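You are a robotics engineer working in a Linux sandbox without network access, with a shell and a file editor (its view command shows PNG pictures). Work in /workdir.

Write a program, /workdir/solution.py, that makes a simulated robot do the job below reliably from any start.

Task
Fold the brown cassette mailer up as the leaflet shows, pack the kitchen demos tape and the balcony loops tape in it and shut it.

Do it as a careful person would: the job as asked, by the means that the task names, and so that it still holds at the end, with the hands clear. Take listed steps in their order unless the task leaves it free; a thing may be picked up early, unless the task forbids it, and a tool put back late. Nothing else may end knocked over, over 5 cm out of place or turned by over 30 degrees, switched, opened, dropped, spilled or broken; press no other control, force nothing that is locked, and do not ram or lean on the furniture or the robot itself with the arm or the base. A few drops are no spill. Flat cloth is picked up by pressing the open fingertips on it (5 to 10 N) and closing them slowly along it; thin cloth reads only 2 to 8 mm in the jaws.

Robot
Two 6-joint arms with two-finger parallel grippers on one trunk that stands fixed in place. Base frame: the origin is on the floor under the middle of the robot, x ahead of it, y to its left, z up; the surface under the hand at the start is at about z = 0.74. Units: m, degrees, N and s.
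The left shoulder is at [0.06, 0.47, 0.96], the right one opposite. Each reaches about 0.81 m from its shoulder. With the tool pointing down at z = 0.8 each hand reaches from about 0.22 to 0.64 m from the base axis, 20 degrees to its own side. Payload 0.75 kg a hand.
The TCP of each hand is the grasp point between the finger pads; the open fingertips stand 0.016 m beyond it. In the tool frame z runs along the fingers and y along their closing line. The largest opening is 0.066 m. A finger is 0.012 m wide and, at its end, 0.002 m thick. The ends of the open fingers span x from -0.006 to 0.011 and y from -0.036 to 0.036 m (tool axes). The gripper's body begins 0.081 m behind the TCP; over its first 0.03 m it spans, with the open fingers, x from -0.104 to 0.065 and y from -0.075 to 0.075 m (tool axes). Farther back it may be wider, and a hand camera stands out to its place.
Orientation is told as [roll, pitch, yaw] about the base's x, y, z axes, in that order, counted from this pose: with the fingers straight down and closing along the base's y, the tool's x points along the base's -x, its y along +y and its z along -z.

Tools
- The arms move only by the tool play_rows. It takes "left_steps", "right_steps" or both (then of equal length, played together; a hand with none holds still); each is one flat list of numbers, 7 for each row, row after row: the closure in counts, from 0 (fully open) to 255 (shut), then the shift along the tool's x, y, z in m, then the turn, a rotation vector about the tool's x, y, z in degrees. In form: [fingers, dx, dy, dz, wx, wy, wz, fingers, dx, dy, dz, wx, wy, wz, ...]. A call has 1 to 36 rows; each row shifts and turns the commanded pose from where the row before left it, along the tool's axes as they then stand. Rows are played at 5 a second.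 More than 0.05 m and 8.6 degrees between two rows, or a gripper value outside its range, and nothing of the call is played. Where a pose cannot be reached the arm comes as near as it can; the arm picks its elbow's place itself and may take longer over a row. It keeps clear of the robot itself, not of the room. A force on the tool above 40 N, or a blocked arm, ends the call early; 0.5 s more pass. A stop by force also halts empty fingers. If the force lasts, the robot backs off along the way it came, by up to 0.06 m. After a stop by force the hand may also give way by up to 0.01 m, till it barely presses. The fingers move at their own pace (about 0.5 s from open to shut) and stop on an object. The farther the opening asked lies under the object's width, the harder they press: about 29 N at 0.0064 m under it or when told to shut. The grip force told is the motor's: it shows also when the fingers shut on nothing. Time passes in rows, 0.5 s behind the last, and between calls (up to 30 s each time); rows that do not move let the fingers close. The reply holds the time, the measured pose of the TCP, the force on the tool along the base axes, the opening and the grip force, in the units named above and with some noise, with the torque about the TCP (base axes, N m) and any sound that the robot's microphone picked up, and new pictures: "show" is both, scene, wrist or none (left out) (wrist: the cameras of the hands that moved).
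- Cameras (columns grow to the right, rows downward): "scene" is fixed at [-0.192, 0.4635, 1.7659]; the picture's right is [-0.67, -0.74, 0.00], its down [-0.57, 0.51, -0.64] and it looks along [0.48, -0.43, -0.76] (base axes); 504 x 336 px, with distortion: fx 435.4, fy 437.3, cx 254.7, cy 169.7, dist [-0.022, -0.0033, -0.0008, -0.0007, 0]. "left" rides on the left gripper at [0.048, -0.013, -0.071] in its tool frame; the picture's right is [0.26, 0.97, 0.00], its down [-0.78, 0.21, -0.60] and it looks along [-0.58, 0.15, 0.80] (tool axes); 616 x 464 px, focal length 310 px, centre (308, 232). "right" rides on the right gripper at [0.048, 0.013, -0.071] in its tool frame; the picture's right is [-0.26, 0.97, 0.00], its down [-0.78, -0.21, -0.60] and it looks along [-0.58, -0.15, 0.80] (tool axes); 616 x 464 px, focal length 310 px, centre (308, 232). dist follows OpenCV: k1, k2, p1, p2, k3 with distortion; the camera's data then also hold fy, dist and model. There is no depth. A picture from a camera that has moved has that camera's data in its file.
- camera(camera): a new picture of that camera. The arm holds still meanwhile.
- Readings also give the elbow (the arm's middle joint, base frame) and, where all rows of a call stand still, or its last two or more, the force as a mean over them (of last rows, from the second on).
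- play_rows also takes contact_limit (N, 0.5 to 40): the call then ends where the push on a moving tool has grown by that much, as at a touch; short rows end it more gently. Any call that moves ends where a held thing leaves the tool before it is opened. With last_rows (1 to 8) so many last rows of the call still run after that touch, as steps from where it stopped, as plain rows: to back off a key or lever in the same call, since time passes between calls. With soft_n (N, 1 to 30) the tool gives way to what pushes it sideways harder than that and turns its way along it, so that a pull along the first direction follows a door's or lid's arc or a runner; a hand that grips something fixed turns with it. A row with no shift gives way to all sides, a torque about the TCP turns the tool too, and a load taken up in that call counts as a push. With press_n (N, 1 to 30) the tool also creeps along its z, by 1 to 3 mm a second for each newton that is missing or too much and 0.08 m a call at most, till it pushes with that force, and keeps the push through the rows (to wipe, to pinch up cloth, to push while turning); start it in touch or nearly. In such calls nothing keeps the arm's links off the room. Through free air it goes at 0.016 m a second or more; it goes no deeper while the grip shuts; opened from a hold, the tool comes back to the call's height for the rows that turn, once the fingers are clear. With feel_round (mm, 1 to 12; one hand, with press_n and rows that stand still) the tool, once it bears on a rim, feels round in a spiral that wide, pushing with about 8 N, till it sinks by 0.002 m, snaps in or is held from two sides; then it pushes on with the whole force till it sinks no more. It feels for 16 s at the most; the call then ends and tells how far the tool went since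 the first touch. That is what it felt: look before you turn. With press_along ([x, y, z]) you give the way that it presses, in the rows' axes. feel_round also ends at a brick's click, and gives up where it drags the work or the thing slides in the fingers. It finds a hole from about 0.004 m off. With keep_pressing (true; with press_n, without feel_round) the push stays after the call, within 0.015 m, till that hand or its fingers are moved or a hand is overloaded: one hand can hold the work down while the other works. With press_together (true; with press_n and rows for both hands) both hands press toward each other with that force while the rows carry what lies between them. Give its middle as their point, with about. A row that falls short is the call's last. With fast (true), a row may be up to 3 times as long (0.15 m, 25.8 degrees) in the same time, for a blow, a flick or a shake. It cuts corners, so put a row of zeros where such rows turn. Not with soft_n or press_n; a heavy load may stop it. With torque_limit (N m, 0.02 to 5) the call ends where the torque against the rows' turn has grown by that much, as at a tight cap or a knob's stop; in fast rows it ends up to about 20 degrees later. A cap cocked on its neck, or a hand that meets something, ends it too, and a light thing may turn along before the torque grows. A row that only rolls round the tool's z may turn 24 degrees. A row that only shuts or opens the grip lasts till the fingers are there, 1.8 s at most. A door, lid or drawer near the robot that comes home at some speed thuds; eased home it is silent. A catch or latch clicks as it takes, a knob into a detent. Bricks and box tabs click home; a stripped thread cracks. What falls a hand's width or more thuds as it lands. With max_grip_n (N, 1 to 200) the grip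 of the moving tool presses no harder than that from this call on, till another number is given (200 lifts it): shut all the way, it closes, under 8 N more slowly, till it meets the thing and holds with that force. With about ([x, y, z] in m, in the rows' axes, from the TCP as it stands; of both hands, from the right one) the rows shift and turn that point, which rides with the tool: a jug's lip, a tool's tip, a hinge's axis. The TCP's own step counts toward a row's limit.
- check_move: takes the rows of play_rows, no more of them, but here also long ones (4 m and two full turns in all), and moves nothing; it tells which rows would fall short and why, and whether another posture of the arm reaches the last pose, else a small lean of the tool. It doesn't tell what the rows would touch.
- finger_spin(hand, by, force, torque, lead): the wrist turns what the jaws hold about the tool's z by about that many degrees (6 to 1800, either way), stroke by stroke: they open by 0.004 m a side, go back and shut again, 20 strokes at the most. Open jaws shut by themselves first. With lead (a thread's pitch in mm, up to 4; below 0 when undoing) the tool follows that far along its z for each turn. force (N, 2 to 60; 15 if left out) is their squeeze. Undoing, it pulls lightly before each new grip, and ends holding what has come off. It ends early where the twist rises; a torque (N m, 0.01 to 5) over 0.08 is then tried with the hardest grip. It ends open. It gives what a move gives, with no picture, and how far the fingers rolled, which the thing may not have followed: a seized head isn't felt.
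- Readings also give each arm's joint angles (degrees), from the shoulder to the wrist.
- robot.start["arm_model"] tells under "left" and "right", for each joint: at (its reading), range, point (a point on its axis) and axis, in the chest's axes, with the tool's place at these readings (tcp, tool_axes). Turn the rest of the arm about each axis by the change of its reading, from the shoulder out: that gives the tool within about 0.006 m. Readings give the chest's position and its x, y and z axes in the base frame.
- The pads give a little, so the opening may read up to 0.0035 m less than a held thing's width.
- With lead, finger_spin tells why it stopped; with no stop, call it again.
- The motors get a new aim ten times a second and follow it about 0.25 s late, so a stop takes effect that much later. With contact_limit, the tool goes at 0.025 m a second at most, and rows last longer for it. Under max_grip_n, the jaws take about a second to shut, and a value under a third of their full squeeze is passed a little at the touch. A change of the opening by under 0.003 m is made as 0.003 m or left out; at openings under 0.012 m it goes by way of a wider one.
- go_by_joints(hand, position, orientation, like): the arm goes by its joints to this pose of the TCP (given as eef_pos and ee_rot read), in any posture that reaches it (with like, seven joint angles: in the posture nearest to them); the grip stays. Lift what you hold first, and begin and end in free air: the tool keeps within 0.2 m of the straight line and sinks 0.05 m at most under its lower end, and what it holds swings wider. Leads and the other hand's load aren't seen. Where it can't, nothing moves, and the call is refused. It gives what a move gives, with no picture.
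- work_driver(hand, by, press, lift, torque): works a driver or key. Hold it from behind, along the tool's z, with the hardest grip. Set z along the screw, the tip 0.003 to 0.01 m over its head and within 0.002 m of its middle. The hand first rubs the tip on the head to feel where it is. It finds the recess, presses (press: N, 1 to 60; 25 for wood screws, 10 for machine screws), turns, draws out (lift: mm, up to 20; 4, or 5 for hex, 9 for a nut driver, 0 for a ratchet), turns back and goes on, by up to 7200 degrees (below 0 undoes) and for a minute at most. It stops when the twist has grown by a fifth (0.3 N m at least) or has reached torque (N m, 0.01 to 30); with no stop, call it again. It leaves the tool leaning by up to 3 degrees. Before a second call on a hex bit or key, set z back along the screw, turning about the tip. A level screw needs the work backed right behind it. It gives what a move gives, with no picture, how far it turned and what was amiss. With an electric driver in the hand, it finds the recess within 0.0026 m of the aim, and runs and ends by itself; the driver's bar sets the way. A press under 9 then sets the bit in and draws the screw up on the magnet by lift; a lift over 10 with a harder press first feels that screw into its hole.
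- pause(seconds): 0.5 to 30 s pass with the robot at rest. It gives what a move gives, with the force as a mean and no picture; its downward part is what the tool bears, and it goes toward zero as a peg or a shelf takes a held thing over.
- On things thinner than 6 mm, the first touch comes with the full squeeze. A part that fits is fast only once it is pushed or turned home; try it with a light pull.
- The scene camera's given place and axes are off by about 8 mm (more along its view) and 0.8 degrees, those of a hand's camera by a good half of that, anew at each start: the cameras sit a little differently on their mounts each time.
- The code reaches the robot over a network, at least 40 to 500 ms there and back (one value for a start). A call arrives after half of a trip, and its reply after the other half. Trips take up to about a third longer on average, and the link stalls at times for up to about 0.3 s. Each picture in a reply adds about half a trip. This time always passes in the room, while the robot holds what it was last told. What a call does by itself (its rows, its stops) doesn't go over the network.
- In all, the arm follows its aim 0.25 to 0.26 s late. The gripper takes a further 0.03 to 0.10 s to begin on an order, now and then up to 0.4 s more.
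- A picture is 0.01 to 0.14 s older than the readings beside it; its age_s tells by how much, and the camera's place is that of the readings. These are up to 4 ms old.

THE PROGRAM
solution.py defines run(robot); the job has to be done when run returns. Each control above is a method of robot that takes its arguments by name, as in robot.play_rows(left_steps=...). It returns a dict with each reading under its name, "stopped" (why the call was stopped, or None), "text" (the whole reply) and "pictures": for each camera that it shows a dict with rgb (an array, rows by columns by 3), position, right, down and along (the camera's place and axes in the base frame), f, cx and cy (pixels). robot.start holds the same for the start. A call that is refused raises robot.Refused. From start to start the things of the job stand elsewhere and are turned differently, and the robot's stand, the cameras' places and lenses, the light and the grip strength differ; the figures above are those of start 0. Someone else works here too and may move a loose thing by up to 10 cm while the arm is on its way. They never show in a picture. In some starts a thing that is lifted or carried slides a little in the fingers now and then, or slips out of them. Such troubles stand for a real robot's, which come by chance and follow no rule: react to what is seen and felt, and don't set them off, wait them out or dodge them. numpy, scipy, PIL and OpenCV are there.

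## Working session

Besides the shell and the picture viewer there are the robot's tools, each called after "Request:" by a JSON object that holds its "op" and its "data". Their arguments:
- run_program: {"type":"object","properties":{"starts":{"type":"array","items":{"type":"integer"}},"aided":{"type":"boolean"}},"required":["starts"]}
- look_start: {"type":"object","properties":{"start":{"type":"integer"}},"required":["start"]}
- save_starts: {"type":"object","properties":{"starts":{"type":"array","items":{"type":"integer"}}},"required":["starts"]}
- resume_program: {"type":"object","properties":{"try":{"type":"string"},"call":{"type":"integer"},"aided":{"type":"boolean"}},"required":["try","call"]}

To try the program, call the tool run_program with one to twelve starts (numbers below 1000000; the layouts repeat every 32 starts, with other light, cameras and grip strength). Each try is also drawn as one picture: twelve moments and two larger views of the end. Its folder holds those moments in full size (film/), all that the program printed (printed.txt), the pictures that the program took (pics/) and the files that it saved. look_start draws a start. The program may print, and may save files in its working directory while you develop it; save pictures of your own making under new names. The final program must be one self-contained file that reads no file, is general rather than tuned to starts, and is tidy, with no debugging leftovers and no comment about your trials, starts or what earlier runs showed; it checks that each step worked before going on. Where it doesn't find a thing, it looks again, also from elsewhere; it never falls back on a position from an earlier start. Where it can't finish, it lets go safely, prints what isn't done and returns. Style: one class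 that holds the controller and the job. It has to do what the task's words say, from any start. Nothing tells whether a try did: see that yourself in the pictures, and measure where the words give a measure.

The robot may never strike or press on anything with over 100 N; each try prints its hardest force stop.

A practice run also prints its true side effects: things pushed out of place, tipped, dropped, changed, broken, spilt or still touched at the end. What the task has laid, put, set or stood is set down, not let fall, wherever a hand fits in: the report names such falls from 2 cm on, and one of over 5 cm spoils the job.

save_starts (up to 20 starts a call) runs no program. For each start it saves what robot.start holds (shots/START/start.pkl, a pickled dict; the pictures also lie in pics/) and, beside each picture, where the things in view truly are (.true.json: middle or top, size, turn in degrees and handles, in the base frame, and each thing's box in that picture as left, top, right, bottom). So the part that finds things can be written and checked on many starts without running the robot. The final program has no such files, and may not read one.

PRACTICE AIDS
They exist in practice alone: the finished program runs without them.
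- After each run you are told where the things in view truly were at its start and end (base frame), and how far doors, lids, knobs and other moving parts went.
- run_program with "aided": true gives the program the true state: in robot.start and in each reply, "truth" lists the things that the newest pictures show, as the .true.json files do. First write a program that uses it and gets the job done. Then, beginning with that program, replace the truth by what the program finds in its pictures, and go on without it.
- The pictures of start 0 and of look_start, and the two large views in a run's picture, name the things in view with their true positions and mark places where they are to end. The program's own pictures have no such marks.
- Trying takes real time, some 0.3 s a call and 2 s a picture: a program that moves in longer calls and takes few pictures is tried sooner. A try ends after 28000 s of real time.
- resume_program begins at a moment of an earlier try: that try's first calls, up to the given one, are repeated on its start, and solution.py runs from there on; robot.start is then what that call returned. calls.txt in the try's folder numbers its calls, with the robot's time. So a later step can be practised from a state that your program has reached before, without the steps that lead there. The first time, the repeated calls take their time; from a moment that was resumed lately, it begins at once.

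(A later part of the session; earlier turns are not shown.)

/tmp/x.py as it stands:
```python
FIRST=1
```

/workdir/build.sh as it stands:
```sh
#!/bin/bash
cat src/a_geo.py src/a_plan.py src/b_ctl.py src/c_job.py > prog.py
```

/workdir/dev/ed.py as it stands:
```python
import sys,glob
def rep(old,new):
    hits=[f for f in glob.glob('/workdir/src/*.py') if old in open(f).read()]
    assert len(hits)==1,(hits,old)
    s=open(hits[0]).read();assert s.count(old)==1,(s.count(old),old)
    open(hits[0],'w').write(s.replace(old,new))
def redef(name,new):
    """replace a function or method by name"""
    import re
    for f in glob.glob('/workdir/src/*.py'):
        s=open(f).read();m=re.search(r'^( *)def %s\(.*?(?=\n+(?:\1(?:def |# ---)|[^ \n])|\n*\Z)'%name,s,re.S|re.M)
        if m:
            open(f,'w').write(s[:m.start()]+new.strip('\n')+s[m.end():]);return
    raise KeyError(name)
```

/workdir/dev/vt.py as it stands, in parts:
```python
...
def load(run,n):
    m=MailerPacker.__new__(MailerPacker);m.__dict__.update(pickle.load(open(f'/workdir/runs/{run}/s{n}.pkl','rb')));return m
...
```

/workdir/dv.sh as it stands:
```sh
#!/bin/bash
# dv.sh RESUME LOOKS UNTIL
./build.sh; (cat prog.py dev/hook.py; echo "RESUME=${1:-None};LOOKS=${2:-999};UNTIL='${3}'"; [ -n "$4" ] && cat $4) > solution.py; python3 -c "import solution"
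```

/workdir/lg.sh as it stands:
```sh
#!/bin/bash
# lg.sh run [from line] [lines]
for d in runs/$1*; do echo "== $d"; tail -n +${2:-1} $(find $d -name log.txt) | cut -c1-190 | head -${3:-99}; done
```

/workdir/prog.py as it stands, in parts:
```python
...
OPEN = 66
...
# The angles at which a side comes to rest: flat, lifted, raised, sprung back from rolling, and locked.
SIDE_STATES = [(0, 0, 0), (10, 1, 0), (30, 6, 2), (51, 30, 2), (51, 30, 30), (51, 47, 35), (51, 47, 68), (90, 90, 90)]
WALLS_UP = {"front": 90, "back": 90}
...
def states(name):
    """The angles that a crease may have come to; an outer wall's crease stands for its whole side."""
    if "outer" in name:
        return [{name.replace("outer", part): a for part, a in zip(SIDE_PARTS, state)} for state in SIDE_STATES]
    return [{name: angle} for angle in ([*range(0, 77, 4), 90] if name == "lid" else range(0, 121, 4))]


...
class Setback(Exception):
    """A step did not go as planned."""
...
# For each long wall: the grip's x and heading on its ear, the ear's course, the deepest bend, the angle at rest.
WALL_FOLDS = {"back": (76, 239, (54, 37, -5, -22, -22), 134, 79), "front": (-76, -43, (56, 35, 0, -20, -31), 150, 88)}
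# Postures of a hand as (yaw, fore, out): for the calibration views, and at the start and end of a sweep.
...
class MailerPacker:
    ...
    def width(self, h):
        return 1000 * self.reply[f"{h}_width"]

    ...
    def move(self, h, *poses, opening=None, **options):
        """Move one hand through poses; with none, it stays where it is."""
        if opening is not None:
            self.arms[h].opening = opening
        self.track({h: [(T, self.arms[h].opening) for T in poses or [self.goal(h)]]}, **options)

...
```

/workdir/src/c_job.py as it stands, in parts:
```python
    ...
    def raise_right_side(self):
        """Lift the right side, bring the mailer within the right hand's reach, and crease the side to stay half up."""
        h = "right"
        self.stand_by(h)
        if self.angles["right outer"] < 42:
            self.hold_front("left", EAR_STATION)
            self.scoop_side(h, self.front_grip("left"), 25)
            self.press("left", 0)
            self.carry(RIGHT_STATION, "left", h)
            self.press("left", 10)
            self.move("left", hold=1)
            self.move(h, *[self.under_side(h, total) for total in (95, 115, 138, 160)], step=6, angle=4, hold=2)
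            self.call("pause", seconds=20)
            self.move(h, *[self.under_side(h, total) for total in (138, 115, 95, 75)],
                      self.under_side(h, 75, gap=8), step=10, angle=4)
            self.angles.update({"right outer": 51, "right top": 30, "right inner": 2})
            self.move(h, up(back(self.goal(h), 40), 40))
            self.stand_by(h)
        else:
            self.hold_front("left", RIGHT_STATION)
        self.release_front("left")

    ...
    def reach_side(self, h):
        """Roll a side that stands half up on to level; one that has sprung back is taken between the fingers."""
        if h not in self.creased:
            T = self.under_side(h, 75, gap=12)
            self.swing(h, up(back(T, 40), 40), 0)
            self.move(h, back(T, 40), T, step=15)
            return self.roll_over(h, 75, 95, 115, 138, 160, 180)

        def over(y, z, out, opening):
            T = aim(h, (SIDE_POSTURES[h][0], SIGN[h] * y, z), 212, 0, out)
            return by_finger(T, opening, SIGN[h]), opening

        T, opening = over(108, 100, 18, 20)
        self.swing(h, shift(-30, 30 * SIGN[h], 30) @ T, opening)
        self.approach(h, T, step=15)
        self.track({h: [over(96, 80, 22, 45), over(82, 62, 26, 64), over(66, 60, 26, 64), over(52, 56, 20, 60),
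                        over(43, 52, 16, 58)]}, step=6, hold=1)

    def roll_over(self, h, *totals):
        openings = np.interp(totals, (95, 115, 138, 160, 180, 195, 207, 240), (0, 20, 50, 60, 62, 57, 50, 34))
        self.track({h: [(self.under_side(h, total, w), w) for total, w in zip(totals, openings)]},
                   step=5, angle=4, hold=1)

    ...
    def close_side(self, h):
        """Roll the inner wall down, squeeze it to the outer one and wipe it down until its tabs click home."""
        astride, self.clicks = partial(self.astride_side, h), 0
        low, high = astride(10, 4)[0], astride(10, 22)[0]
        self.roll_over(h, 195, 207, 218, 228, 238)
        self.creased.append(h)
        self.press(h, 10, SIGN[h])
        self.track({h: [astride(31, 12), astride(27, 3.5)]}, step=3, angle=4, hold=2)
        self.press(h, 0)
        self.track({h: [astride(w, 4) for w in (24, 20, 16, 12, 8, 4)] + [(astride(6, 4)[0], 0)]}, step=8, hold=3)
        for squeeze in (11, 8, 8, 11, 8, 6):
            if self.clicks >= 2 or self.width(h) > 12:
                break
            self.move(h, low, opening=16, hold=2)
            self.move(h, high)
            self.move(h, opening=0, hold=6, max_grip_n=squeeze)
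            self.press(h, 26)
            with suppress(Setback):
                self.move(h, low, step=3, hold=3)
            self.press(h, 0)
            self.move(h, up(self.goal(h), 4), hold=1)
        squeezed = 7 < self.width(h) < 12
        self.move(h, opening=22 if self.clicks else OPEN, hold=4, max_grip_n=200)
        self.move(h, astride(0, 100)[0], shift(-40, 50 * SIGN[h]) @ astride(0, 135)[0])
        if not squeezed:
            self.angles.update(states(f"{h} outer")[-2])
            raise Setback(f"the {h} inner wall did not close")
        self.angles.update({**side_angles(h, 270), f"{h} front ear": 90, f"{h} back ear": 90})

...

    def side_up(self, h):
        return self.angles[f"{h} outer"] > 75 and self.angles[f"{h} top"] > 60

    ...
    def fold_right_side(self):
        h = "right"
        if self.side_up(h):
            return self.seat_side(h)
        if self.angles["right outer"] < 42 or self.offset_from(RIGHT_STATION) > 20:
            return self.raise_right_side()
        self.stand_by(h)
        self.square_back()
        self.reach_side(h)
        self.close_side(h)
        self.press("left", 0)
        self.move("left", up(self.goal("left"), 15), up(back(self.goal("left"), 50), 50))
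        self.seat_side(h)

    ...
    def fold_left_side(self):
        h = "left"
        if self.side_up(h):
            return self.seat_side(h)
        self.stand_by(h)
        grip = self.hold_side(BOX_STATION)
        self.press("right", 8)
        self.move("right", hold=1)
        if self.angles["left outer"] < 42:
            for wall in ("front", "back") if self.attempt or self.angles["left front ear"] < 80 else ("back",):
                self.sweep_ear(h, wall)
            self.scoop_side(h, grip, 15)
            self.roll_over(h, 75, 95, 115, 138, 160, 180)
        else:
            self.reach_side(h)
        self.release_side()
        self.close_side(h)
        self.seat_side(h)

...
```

```bash
cd /workdir && python3 - <<'E'
import sys;sys.path.insert(0,'dev')
from ed import *
rep('(56, 35, 0, -20, -31), 150, 88)','(56, 35, 0, -20, -32), 153, 88)')
rep('''        squeezed = 7 < self.width(h) < 12
        self.move(h, opening=22 if self.clicks else OPEN, hold=4, max_grip_n=200)''','''        locked = 7 < self.width(h) < 12 and self.clicks
        self.move(h, opening=22 if locked else OPEN, hold=4, max_grip_n=200)''')
rep('''        if not squeezed:
            self.angles.update(states(f"{h} outer")[-2])
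            raise Setback(f"the {h} inner wall did not close")''','''        if not locked:
            self.angles.update(states(f"{h} outer")[-2])
            raise Setback(f"the {h} inner wall did not click home")''')
rep('(51, 47, 35), (51, 47, 68), (90, 90, 90)]','(51, 47, 35), (46, 41, 70), (90, 90, 90)]')
rep('''        if self.angles["right outer"] < 42:
            self.hold_front''','''        if self.side_low(h):
            self.hold_front''')
rep('if self.angles["right outer"] < 42 or self.offset','if self.side_low(h) or self.offset')
rep('        if self.angles["left outer"] < 42:','        if self.side_low(h):')
rep('''    def side_up(self, h):''','''    def side_low(self, h):
        return self.angles[f"{h} outer"] < 42 and h not in self.creased

    def side_up(self, h):''')
E
cat dev/mrec.py; sed -n 1,40p runs/071_start53/log.txt | cut -c1-170
```

```text
import sys;sys.path.insert(0,'/workdir/dev')
from mock2 import *
for h,st in(('right',RIGHT_STATION),('left',BOX_STATION)):
    m=M(21);m.box=place(*st);m.seated=[];m.creased=[h]
    m.angles.update({'front':80,'back':75,**{f'{a} {b} ear':85 for a in SIGN for b in('front','back')}})
    if h=='left': m.angles.update({**side_angles('right',270),**WALLS_UP})
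    m.angles.update({f'{h} outer':51,f'{h} top':47,f'{h} inner':70})
    m.look();print('==',h)
    m.fold_right_side() if h=='right' else m.fold_left_side()
425 swing w20.3 tip [-48.2 148.3 128.1] err [-0.3  1.4  1. ] F [1. 0. 2.] [-5.6  3.1 -0. ] lt=51 li=57 lfe=90
426 reach_side w20.3 tip [-19.6 118.   98.9] err [-1.7  1.2  1.8] F [-5.  3.  2.] [-5.6  3.1 -0. ] lo=49 lt=51 li=57 lfe=90
427 settle w20.3 tip [-16.8 115.8  97.5] err [ 1.  -1.1  0.3] F [-4.  3.  1.] [-5.6  3.1 -0. ] lo=49 lt=51 li=57 lbe=89 lfe=90
428 settle w20.3 tip [-18.1 117.   96.5] err [-0.3  0.1 -0.6] F [ 0. -0.  2.] [-5.6  3.1 -0. ] lo=49 lt=51 li=57 lbe=89 lfe=90
429 reach_side w40.2 tip [-22.3 114.4  77.5] err [ 0.8 -0.6  0. ] F [ 2. -1.  2.] [-5.6  3.1 -0. ] lo=49 lt=51 li=57 lbe=89 lfe=90
430 reach_side w56.2 tip [-27.2 109.7  57.4] err [ 0.3 -0.4 -1.5] F [ 1. -1.  2.] [-5.6  3.1 -0. ] lo=49 lt=51 li=57 lbe=89 lfe=90
431 reach_side w64.0 tip [-28.5  98.1  48.7] err [1.  1.6 0.3] F [-4.  5.  5.] [-5.6  3.1 -0. ] lo=53 lt=59 li=60 lbe=96 lfe=96
432 reach_side w61.2 tip [-25.6  81.4  51.6] err [2.8 4.7 4.6] F [-10.  14.  24.] [-4.5  2.3 -0. ] lo=69 lt=51 li=63 lbe=91 lfe=93
433 reach_side w58.1 tip [-27.3  68.4  43.8] err [ 0.5  0.9 -1.2] F [-4.  4.  2.] [-4.3  1.3 -0. ] lo=84 lt=57 li=60 lbe=89 lfe=92
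436 roll_over w58.1 tip [-20.2  65.5  46.1] err [ 0.5 -0.8 -0.2] F [-5.  3.  3.] [-2.4 -3.5  2. ] lo=74 lt=58 li=61 lbe=89 lfe=89
437 roll_over w58.1 tip [-12.9  64.8  47.6] err [ 0.6 -0.4 -0. ] F [-4.  5.  2.] [-1.3 -4.3  1. ] lo=72 lt=57 li=61 lbe=89 lfe=89
438 roll_over w45.6 tip [-9.6 58.  40.6] err [ 2.5 -7.3  7.7] F [-7.  1. 11.] [ 0.4 -8.1  1. ] lo=82 lt=24 li=99 lbe=90 lfe=106
  439 STOP stopped in row 4 (left hand): the held thing left the tool; the commanded pose i
439 roll_over w34.7 tip [-11.8  68.4  23.9] err [ 0.2 -2.2 -0.2] F [0. 0. 1.] [-1.2  0.8  1. ] lo=87 lt=51 li=96 lbe=89 lfe=89
440 roll_over w34.7 tip [-11.2  69.7  23.9] err [ 0.8 -0.8 -0.2] F [-3.  2.  0.] [-1.5  2.8  1. ] lo=87 lt=51 li=95
441 roll_over w34.7 tip [-10.8  69.9  24.1] err [ 1.2 -0.7 -0. ] F [-3.  2. -1.] [-1.5  2.8  1. ] lo=87 lt=51 li=95
442 close_side w30.8 tip [-15.8  72.6  11.3] err [-3.8  3.1 -3.1] F [-4.  4.  2.] [-2.8  4.6  1. ] lo=88 lt=61 li=96
443 close_side w25.0 tip [-15.6  73.9   2. ] err [-3.6  2.6 -1.5] F [-3.  1.  7.] [-2.5  2.6 -0. ] lo=89 lt=67 li=98
444 close_side w27.7 tip [-15.   74.2   1.9] err [-3.   2.9 -1.6] F [-4.  3. 11.] [-2.3  1.6 -0. ] lo=89 lt=66 li=98
445 close_side w11.3 tip [-10.2  77.6   2.5] err [ 1.8 -1.2 -1.5] F [ 4. -4. -3.] [ 1.2 -0.8 -1. ] lo=90 lt=68 li=110
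446 close_side w8.6 tip [-10.3  81.1   3. ] err [ 1.7 -0.7 -1. ] F [-2.  2.  0.] [ 2.6  2.5 -0. ] lo=90 lt=69 li=111
447 close_side w8.6 tip [-9.9 80.9  3.3] err [ 2.1 -0.9 -0.7] F [-1.  2.  0.] [ 2.6  2.5 -0. ] lo=90 lt=69 li=111
448 close_side w14.4 tip [-10.7  78.1   4.2] err [ 1.3 -1.7  0.2] F [-2.  1.  1.] [ 2.6  2.5 -0. ] lo=90 lt=67 li=108
stopped by hook
```

```bash
cd /workdir && python3 - <<'E'
import sys;sys.path.insert(0,'dev')
from ed import *
rep('''over(82, 62, 26, 64), over(66, 60, 26, 64), over(52, 56, 20, 60),
                        over(43, 52, 16, 58)]}''','''over(82, 66, 26, 64), over(66, 64, 24, 60), over(53, 59, 18, 50),
                        over(45, 52, 14, 43)]}''')
rep('''        self.roll_over(h, 195, 207, 218, 228, 238)
''','''        self.roll_over(h, *(222, 230, 238) if h in self.creased else (195, 207, 218, 228, 238))
''')
E
echo FIRST=5 >/tmp/x.py; ./dv.sh "('068_start53',413)" 2 pack_tape /tmp/x.py; python3 -c "
import pickle;d=pickle.load(open('runs/068_start53/s413.pkl','rb'));print(d['creased'],d['seated'],d['angles'])" 2>&1 | tail -1 | cut -c1-100
```

```text
['right', 'right', 'left'] ['right', 'left'] {'base': 0.0, 'front': np.float64(88.81477180586457), '
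```

Request:
{"op": "resume_program", "data": {"try": "068_start53", "call": 413, "aided": true}}

```text
start 53: the program ran to its end; ended at 1262 s after 43 calls; force stops 0; side effects: none; picture: runs/075_start53/film.png
truly, at the start (base frame, m): brown cassette mailer middle [0.314, 0.203, 0.741], turned -70.0 degrees; kitchen demos tape middle [0.35, -0.066, 0.784], turned -93.0 degrees; brown cassette mailer inside top [0.318, 0.204, 0.743], turned -70.0 degrees; balcony loops tape middle [0.345, -0.146, 0.784], turned -93.0 degrees; brown cassette mailer left back ear middle [0.354, 0.327, 0.741], turned to 0.0 degrees (shut 90.0, open 0.0); brown cassette mailer left outer wall middle [0.276, 0.309, 0.741], turned to -0.0 degrees (shut 90.0, open 0.0); brown cassette mailer left wall top middle [0.265, 0.339, 0.741], turned to 0.0 degrees (shut 90.0, open 0.0); brown cassette mailer back wall middle [0.391, 0.231, 0.741], turned to -0.0 degrees (shut 90.0, open 0.0); brown cassette mailer left inner wall middle [0.254, 0.369, 0.741], turned to 0.0 degrees (shut 90.0, open 0.0); brown cassette mailer left lid wing middle [0.435, 0.345, 0.741], turned to 0.0 degrees (shut 90.0, open 0.0); tape stand middle [0.347, -0.106, 0.753], turned -93.0 degrees; brown cassette mailer left front ear middle [0.204, 0.273, 0.741], turned to -0.0 degrees (shut 90.0, open 0.0); brown cassette mailer lid middle [0.466, 0.258, 0.741], turned to -0.0 degrees (shut 90.0, open 0.0); brown cassette mailer front wall middle [0.238, 0.175, 0.741], turned to 0.0 degrees (shut 90.0, open 0.0); brown cassette mailer right inner wall middle [0.374, 0.037, 0.741], turned to 0.0 degrees (shut 90.0, open 0.0); brown cassette mailer right wall top middle [0.363,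 0.067, 0.741], turned to 0.0 degrees (shut 90.0, open 0.0)
truly, at the end (base frame, m): brown cassette mailer middle [0.349, 0.12, 0.741], turned -101.0 degrees; kitchen demos tape middle [0.35, -0.066, 0.784], turned -93.0 degrees; brown cassette mailer inside top [0.353, 0.119, 0.743], turned -101.0 degrees; balcony loops tape middle [0.345, -0.146, 0.784], turned -93.0 degrees; brown cassette mailer tuck flap middle [0.405, 0.109, 0.927], turned to -0.0 degrees (shut 90.0, open 0.0); brown cassette mailer right lid wing middle [0.385, 0.018, 0.851], turned to 0.2 degrees (shut 90.0, open 0.0); brown cassette mailer left lid wing middle [0.42, 0.201, 0.851], turned to -0.6 degrees (shut 90.0, open 0.0); brown cassette mailer left wall top middle [0.364, 0.198, 0.8], turned to 87.0 degrees (shut 90.0, open 0.0); brown cassette mailer right wall top middle [0.334, 0.041, 0.799], turned to 92.2 degrees (shut 90.0, open 0.0); brown cassette mailer lid middle [0.403, 0.11, 0.85], turned to -0.6 degrees (shut 90.0, open 0.0); brown cassette mailer right outer wall middle [0.334, 0.038, 0.771], turned to 89.5 degrees (shut 90.0, open 0.0); brown cassette mailer left outer wall middle [0.365, 0.202, 0.771], turned to 89.6 degrees (shut 90.0, open 0.0); brown cassette mailer left front ear middle [0.335, 0.204, 0.769], turned to 89.5 degrees (shut 90.0, open 0.0); brown cassette mailer left inner wall middle [0.363, 0.195, 0.771], turned to 93.4 degrees (shut 90.0, open 0.0); brown cassette mailer right inner wall middle [0.335, 0.045, 0.771], turned to 87.1 degrees (shut 90.0, open 0.0); brown cassette mailer right back ear middle [0.364, 0.035, 0.769], turned to 89.4 degrees (shut 90.0, open 0.0)
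truly, parts that move: brown cassette mailer left back ear turns from 90 (shut) to 0 (open) degrees: 0 at the start, 0 to 90.2 on the way, 89.5 at the end; brown cassette mailer left outer wall turns from 90 (shut) to 0 (open) degrees: -0 at the start, -0 to 90.4 on the way, 89.6 at the end; brown cassette mailer left wall top turns from 90 (shut) to 0 (open) degrees: 0 at the start, 0 to 87 on the way, 87 at the end; brown cassette mailer back wall turns from 90 (shut) to 0 (open) degrees: -0 at the start, -0 to 89.2 on the way, 89.2 at the end; brown cassette mailer left inner wall turns from 90 (shut) to 0 (open) degrees: 0 at the start, 0 to 110.3 on the way, 93.4 at the end; brown cassette mailer left lid wing turns from 90 (shut) to 0 (open) degrees: 0 at the start, -0.6 to 0.3 on the way, -0.6 at the end; brown cassette mailer left front ear turns from 90 (shut) to 0 (open) degrees: -0 at the start, -0 to 90.2 on the way, 89.5 at the end; brown cassette mailer lid turns from 90 (shut) to 0 (open) degrees: -0 at the start, -0.7 to -0 on the way, -0.6 at the end
0 setbacks; stopped by hook
```

```bash
cd /workdir && ./lg.sh 075
```

```text
== runs/075_start53
  440 heard click, click
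  close_side calls 10
456 t1262 box 353,117,-11 e[ 4.2 -1.8  0.2] q0.88 c0 lo=91/90 lt=90/87 li=90/93
stopped by hook
```

```bash
cd /workdir && ./dv.sh None 45; cat > sm.sh <<'E'
#!/bin/bash
for d in runs/$1*; do echo "== $d"; grep -hE "Setback|Stopped|squared|close_side|STOP" $d/log.txt | grep -v "left the tool" | cut -c1-130 | tr '\n' ';'; echo; done
E
chmod +x sm.sh
```

```text
(no output)
```

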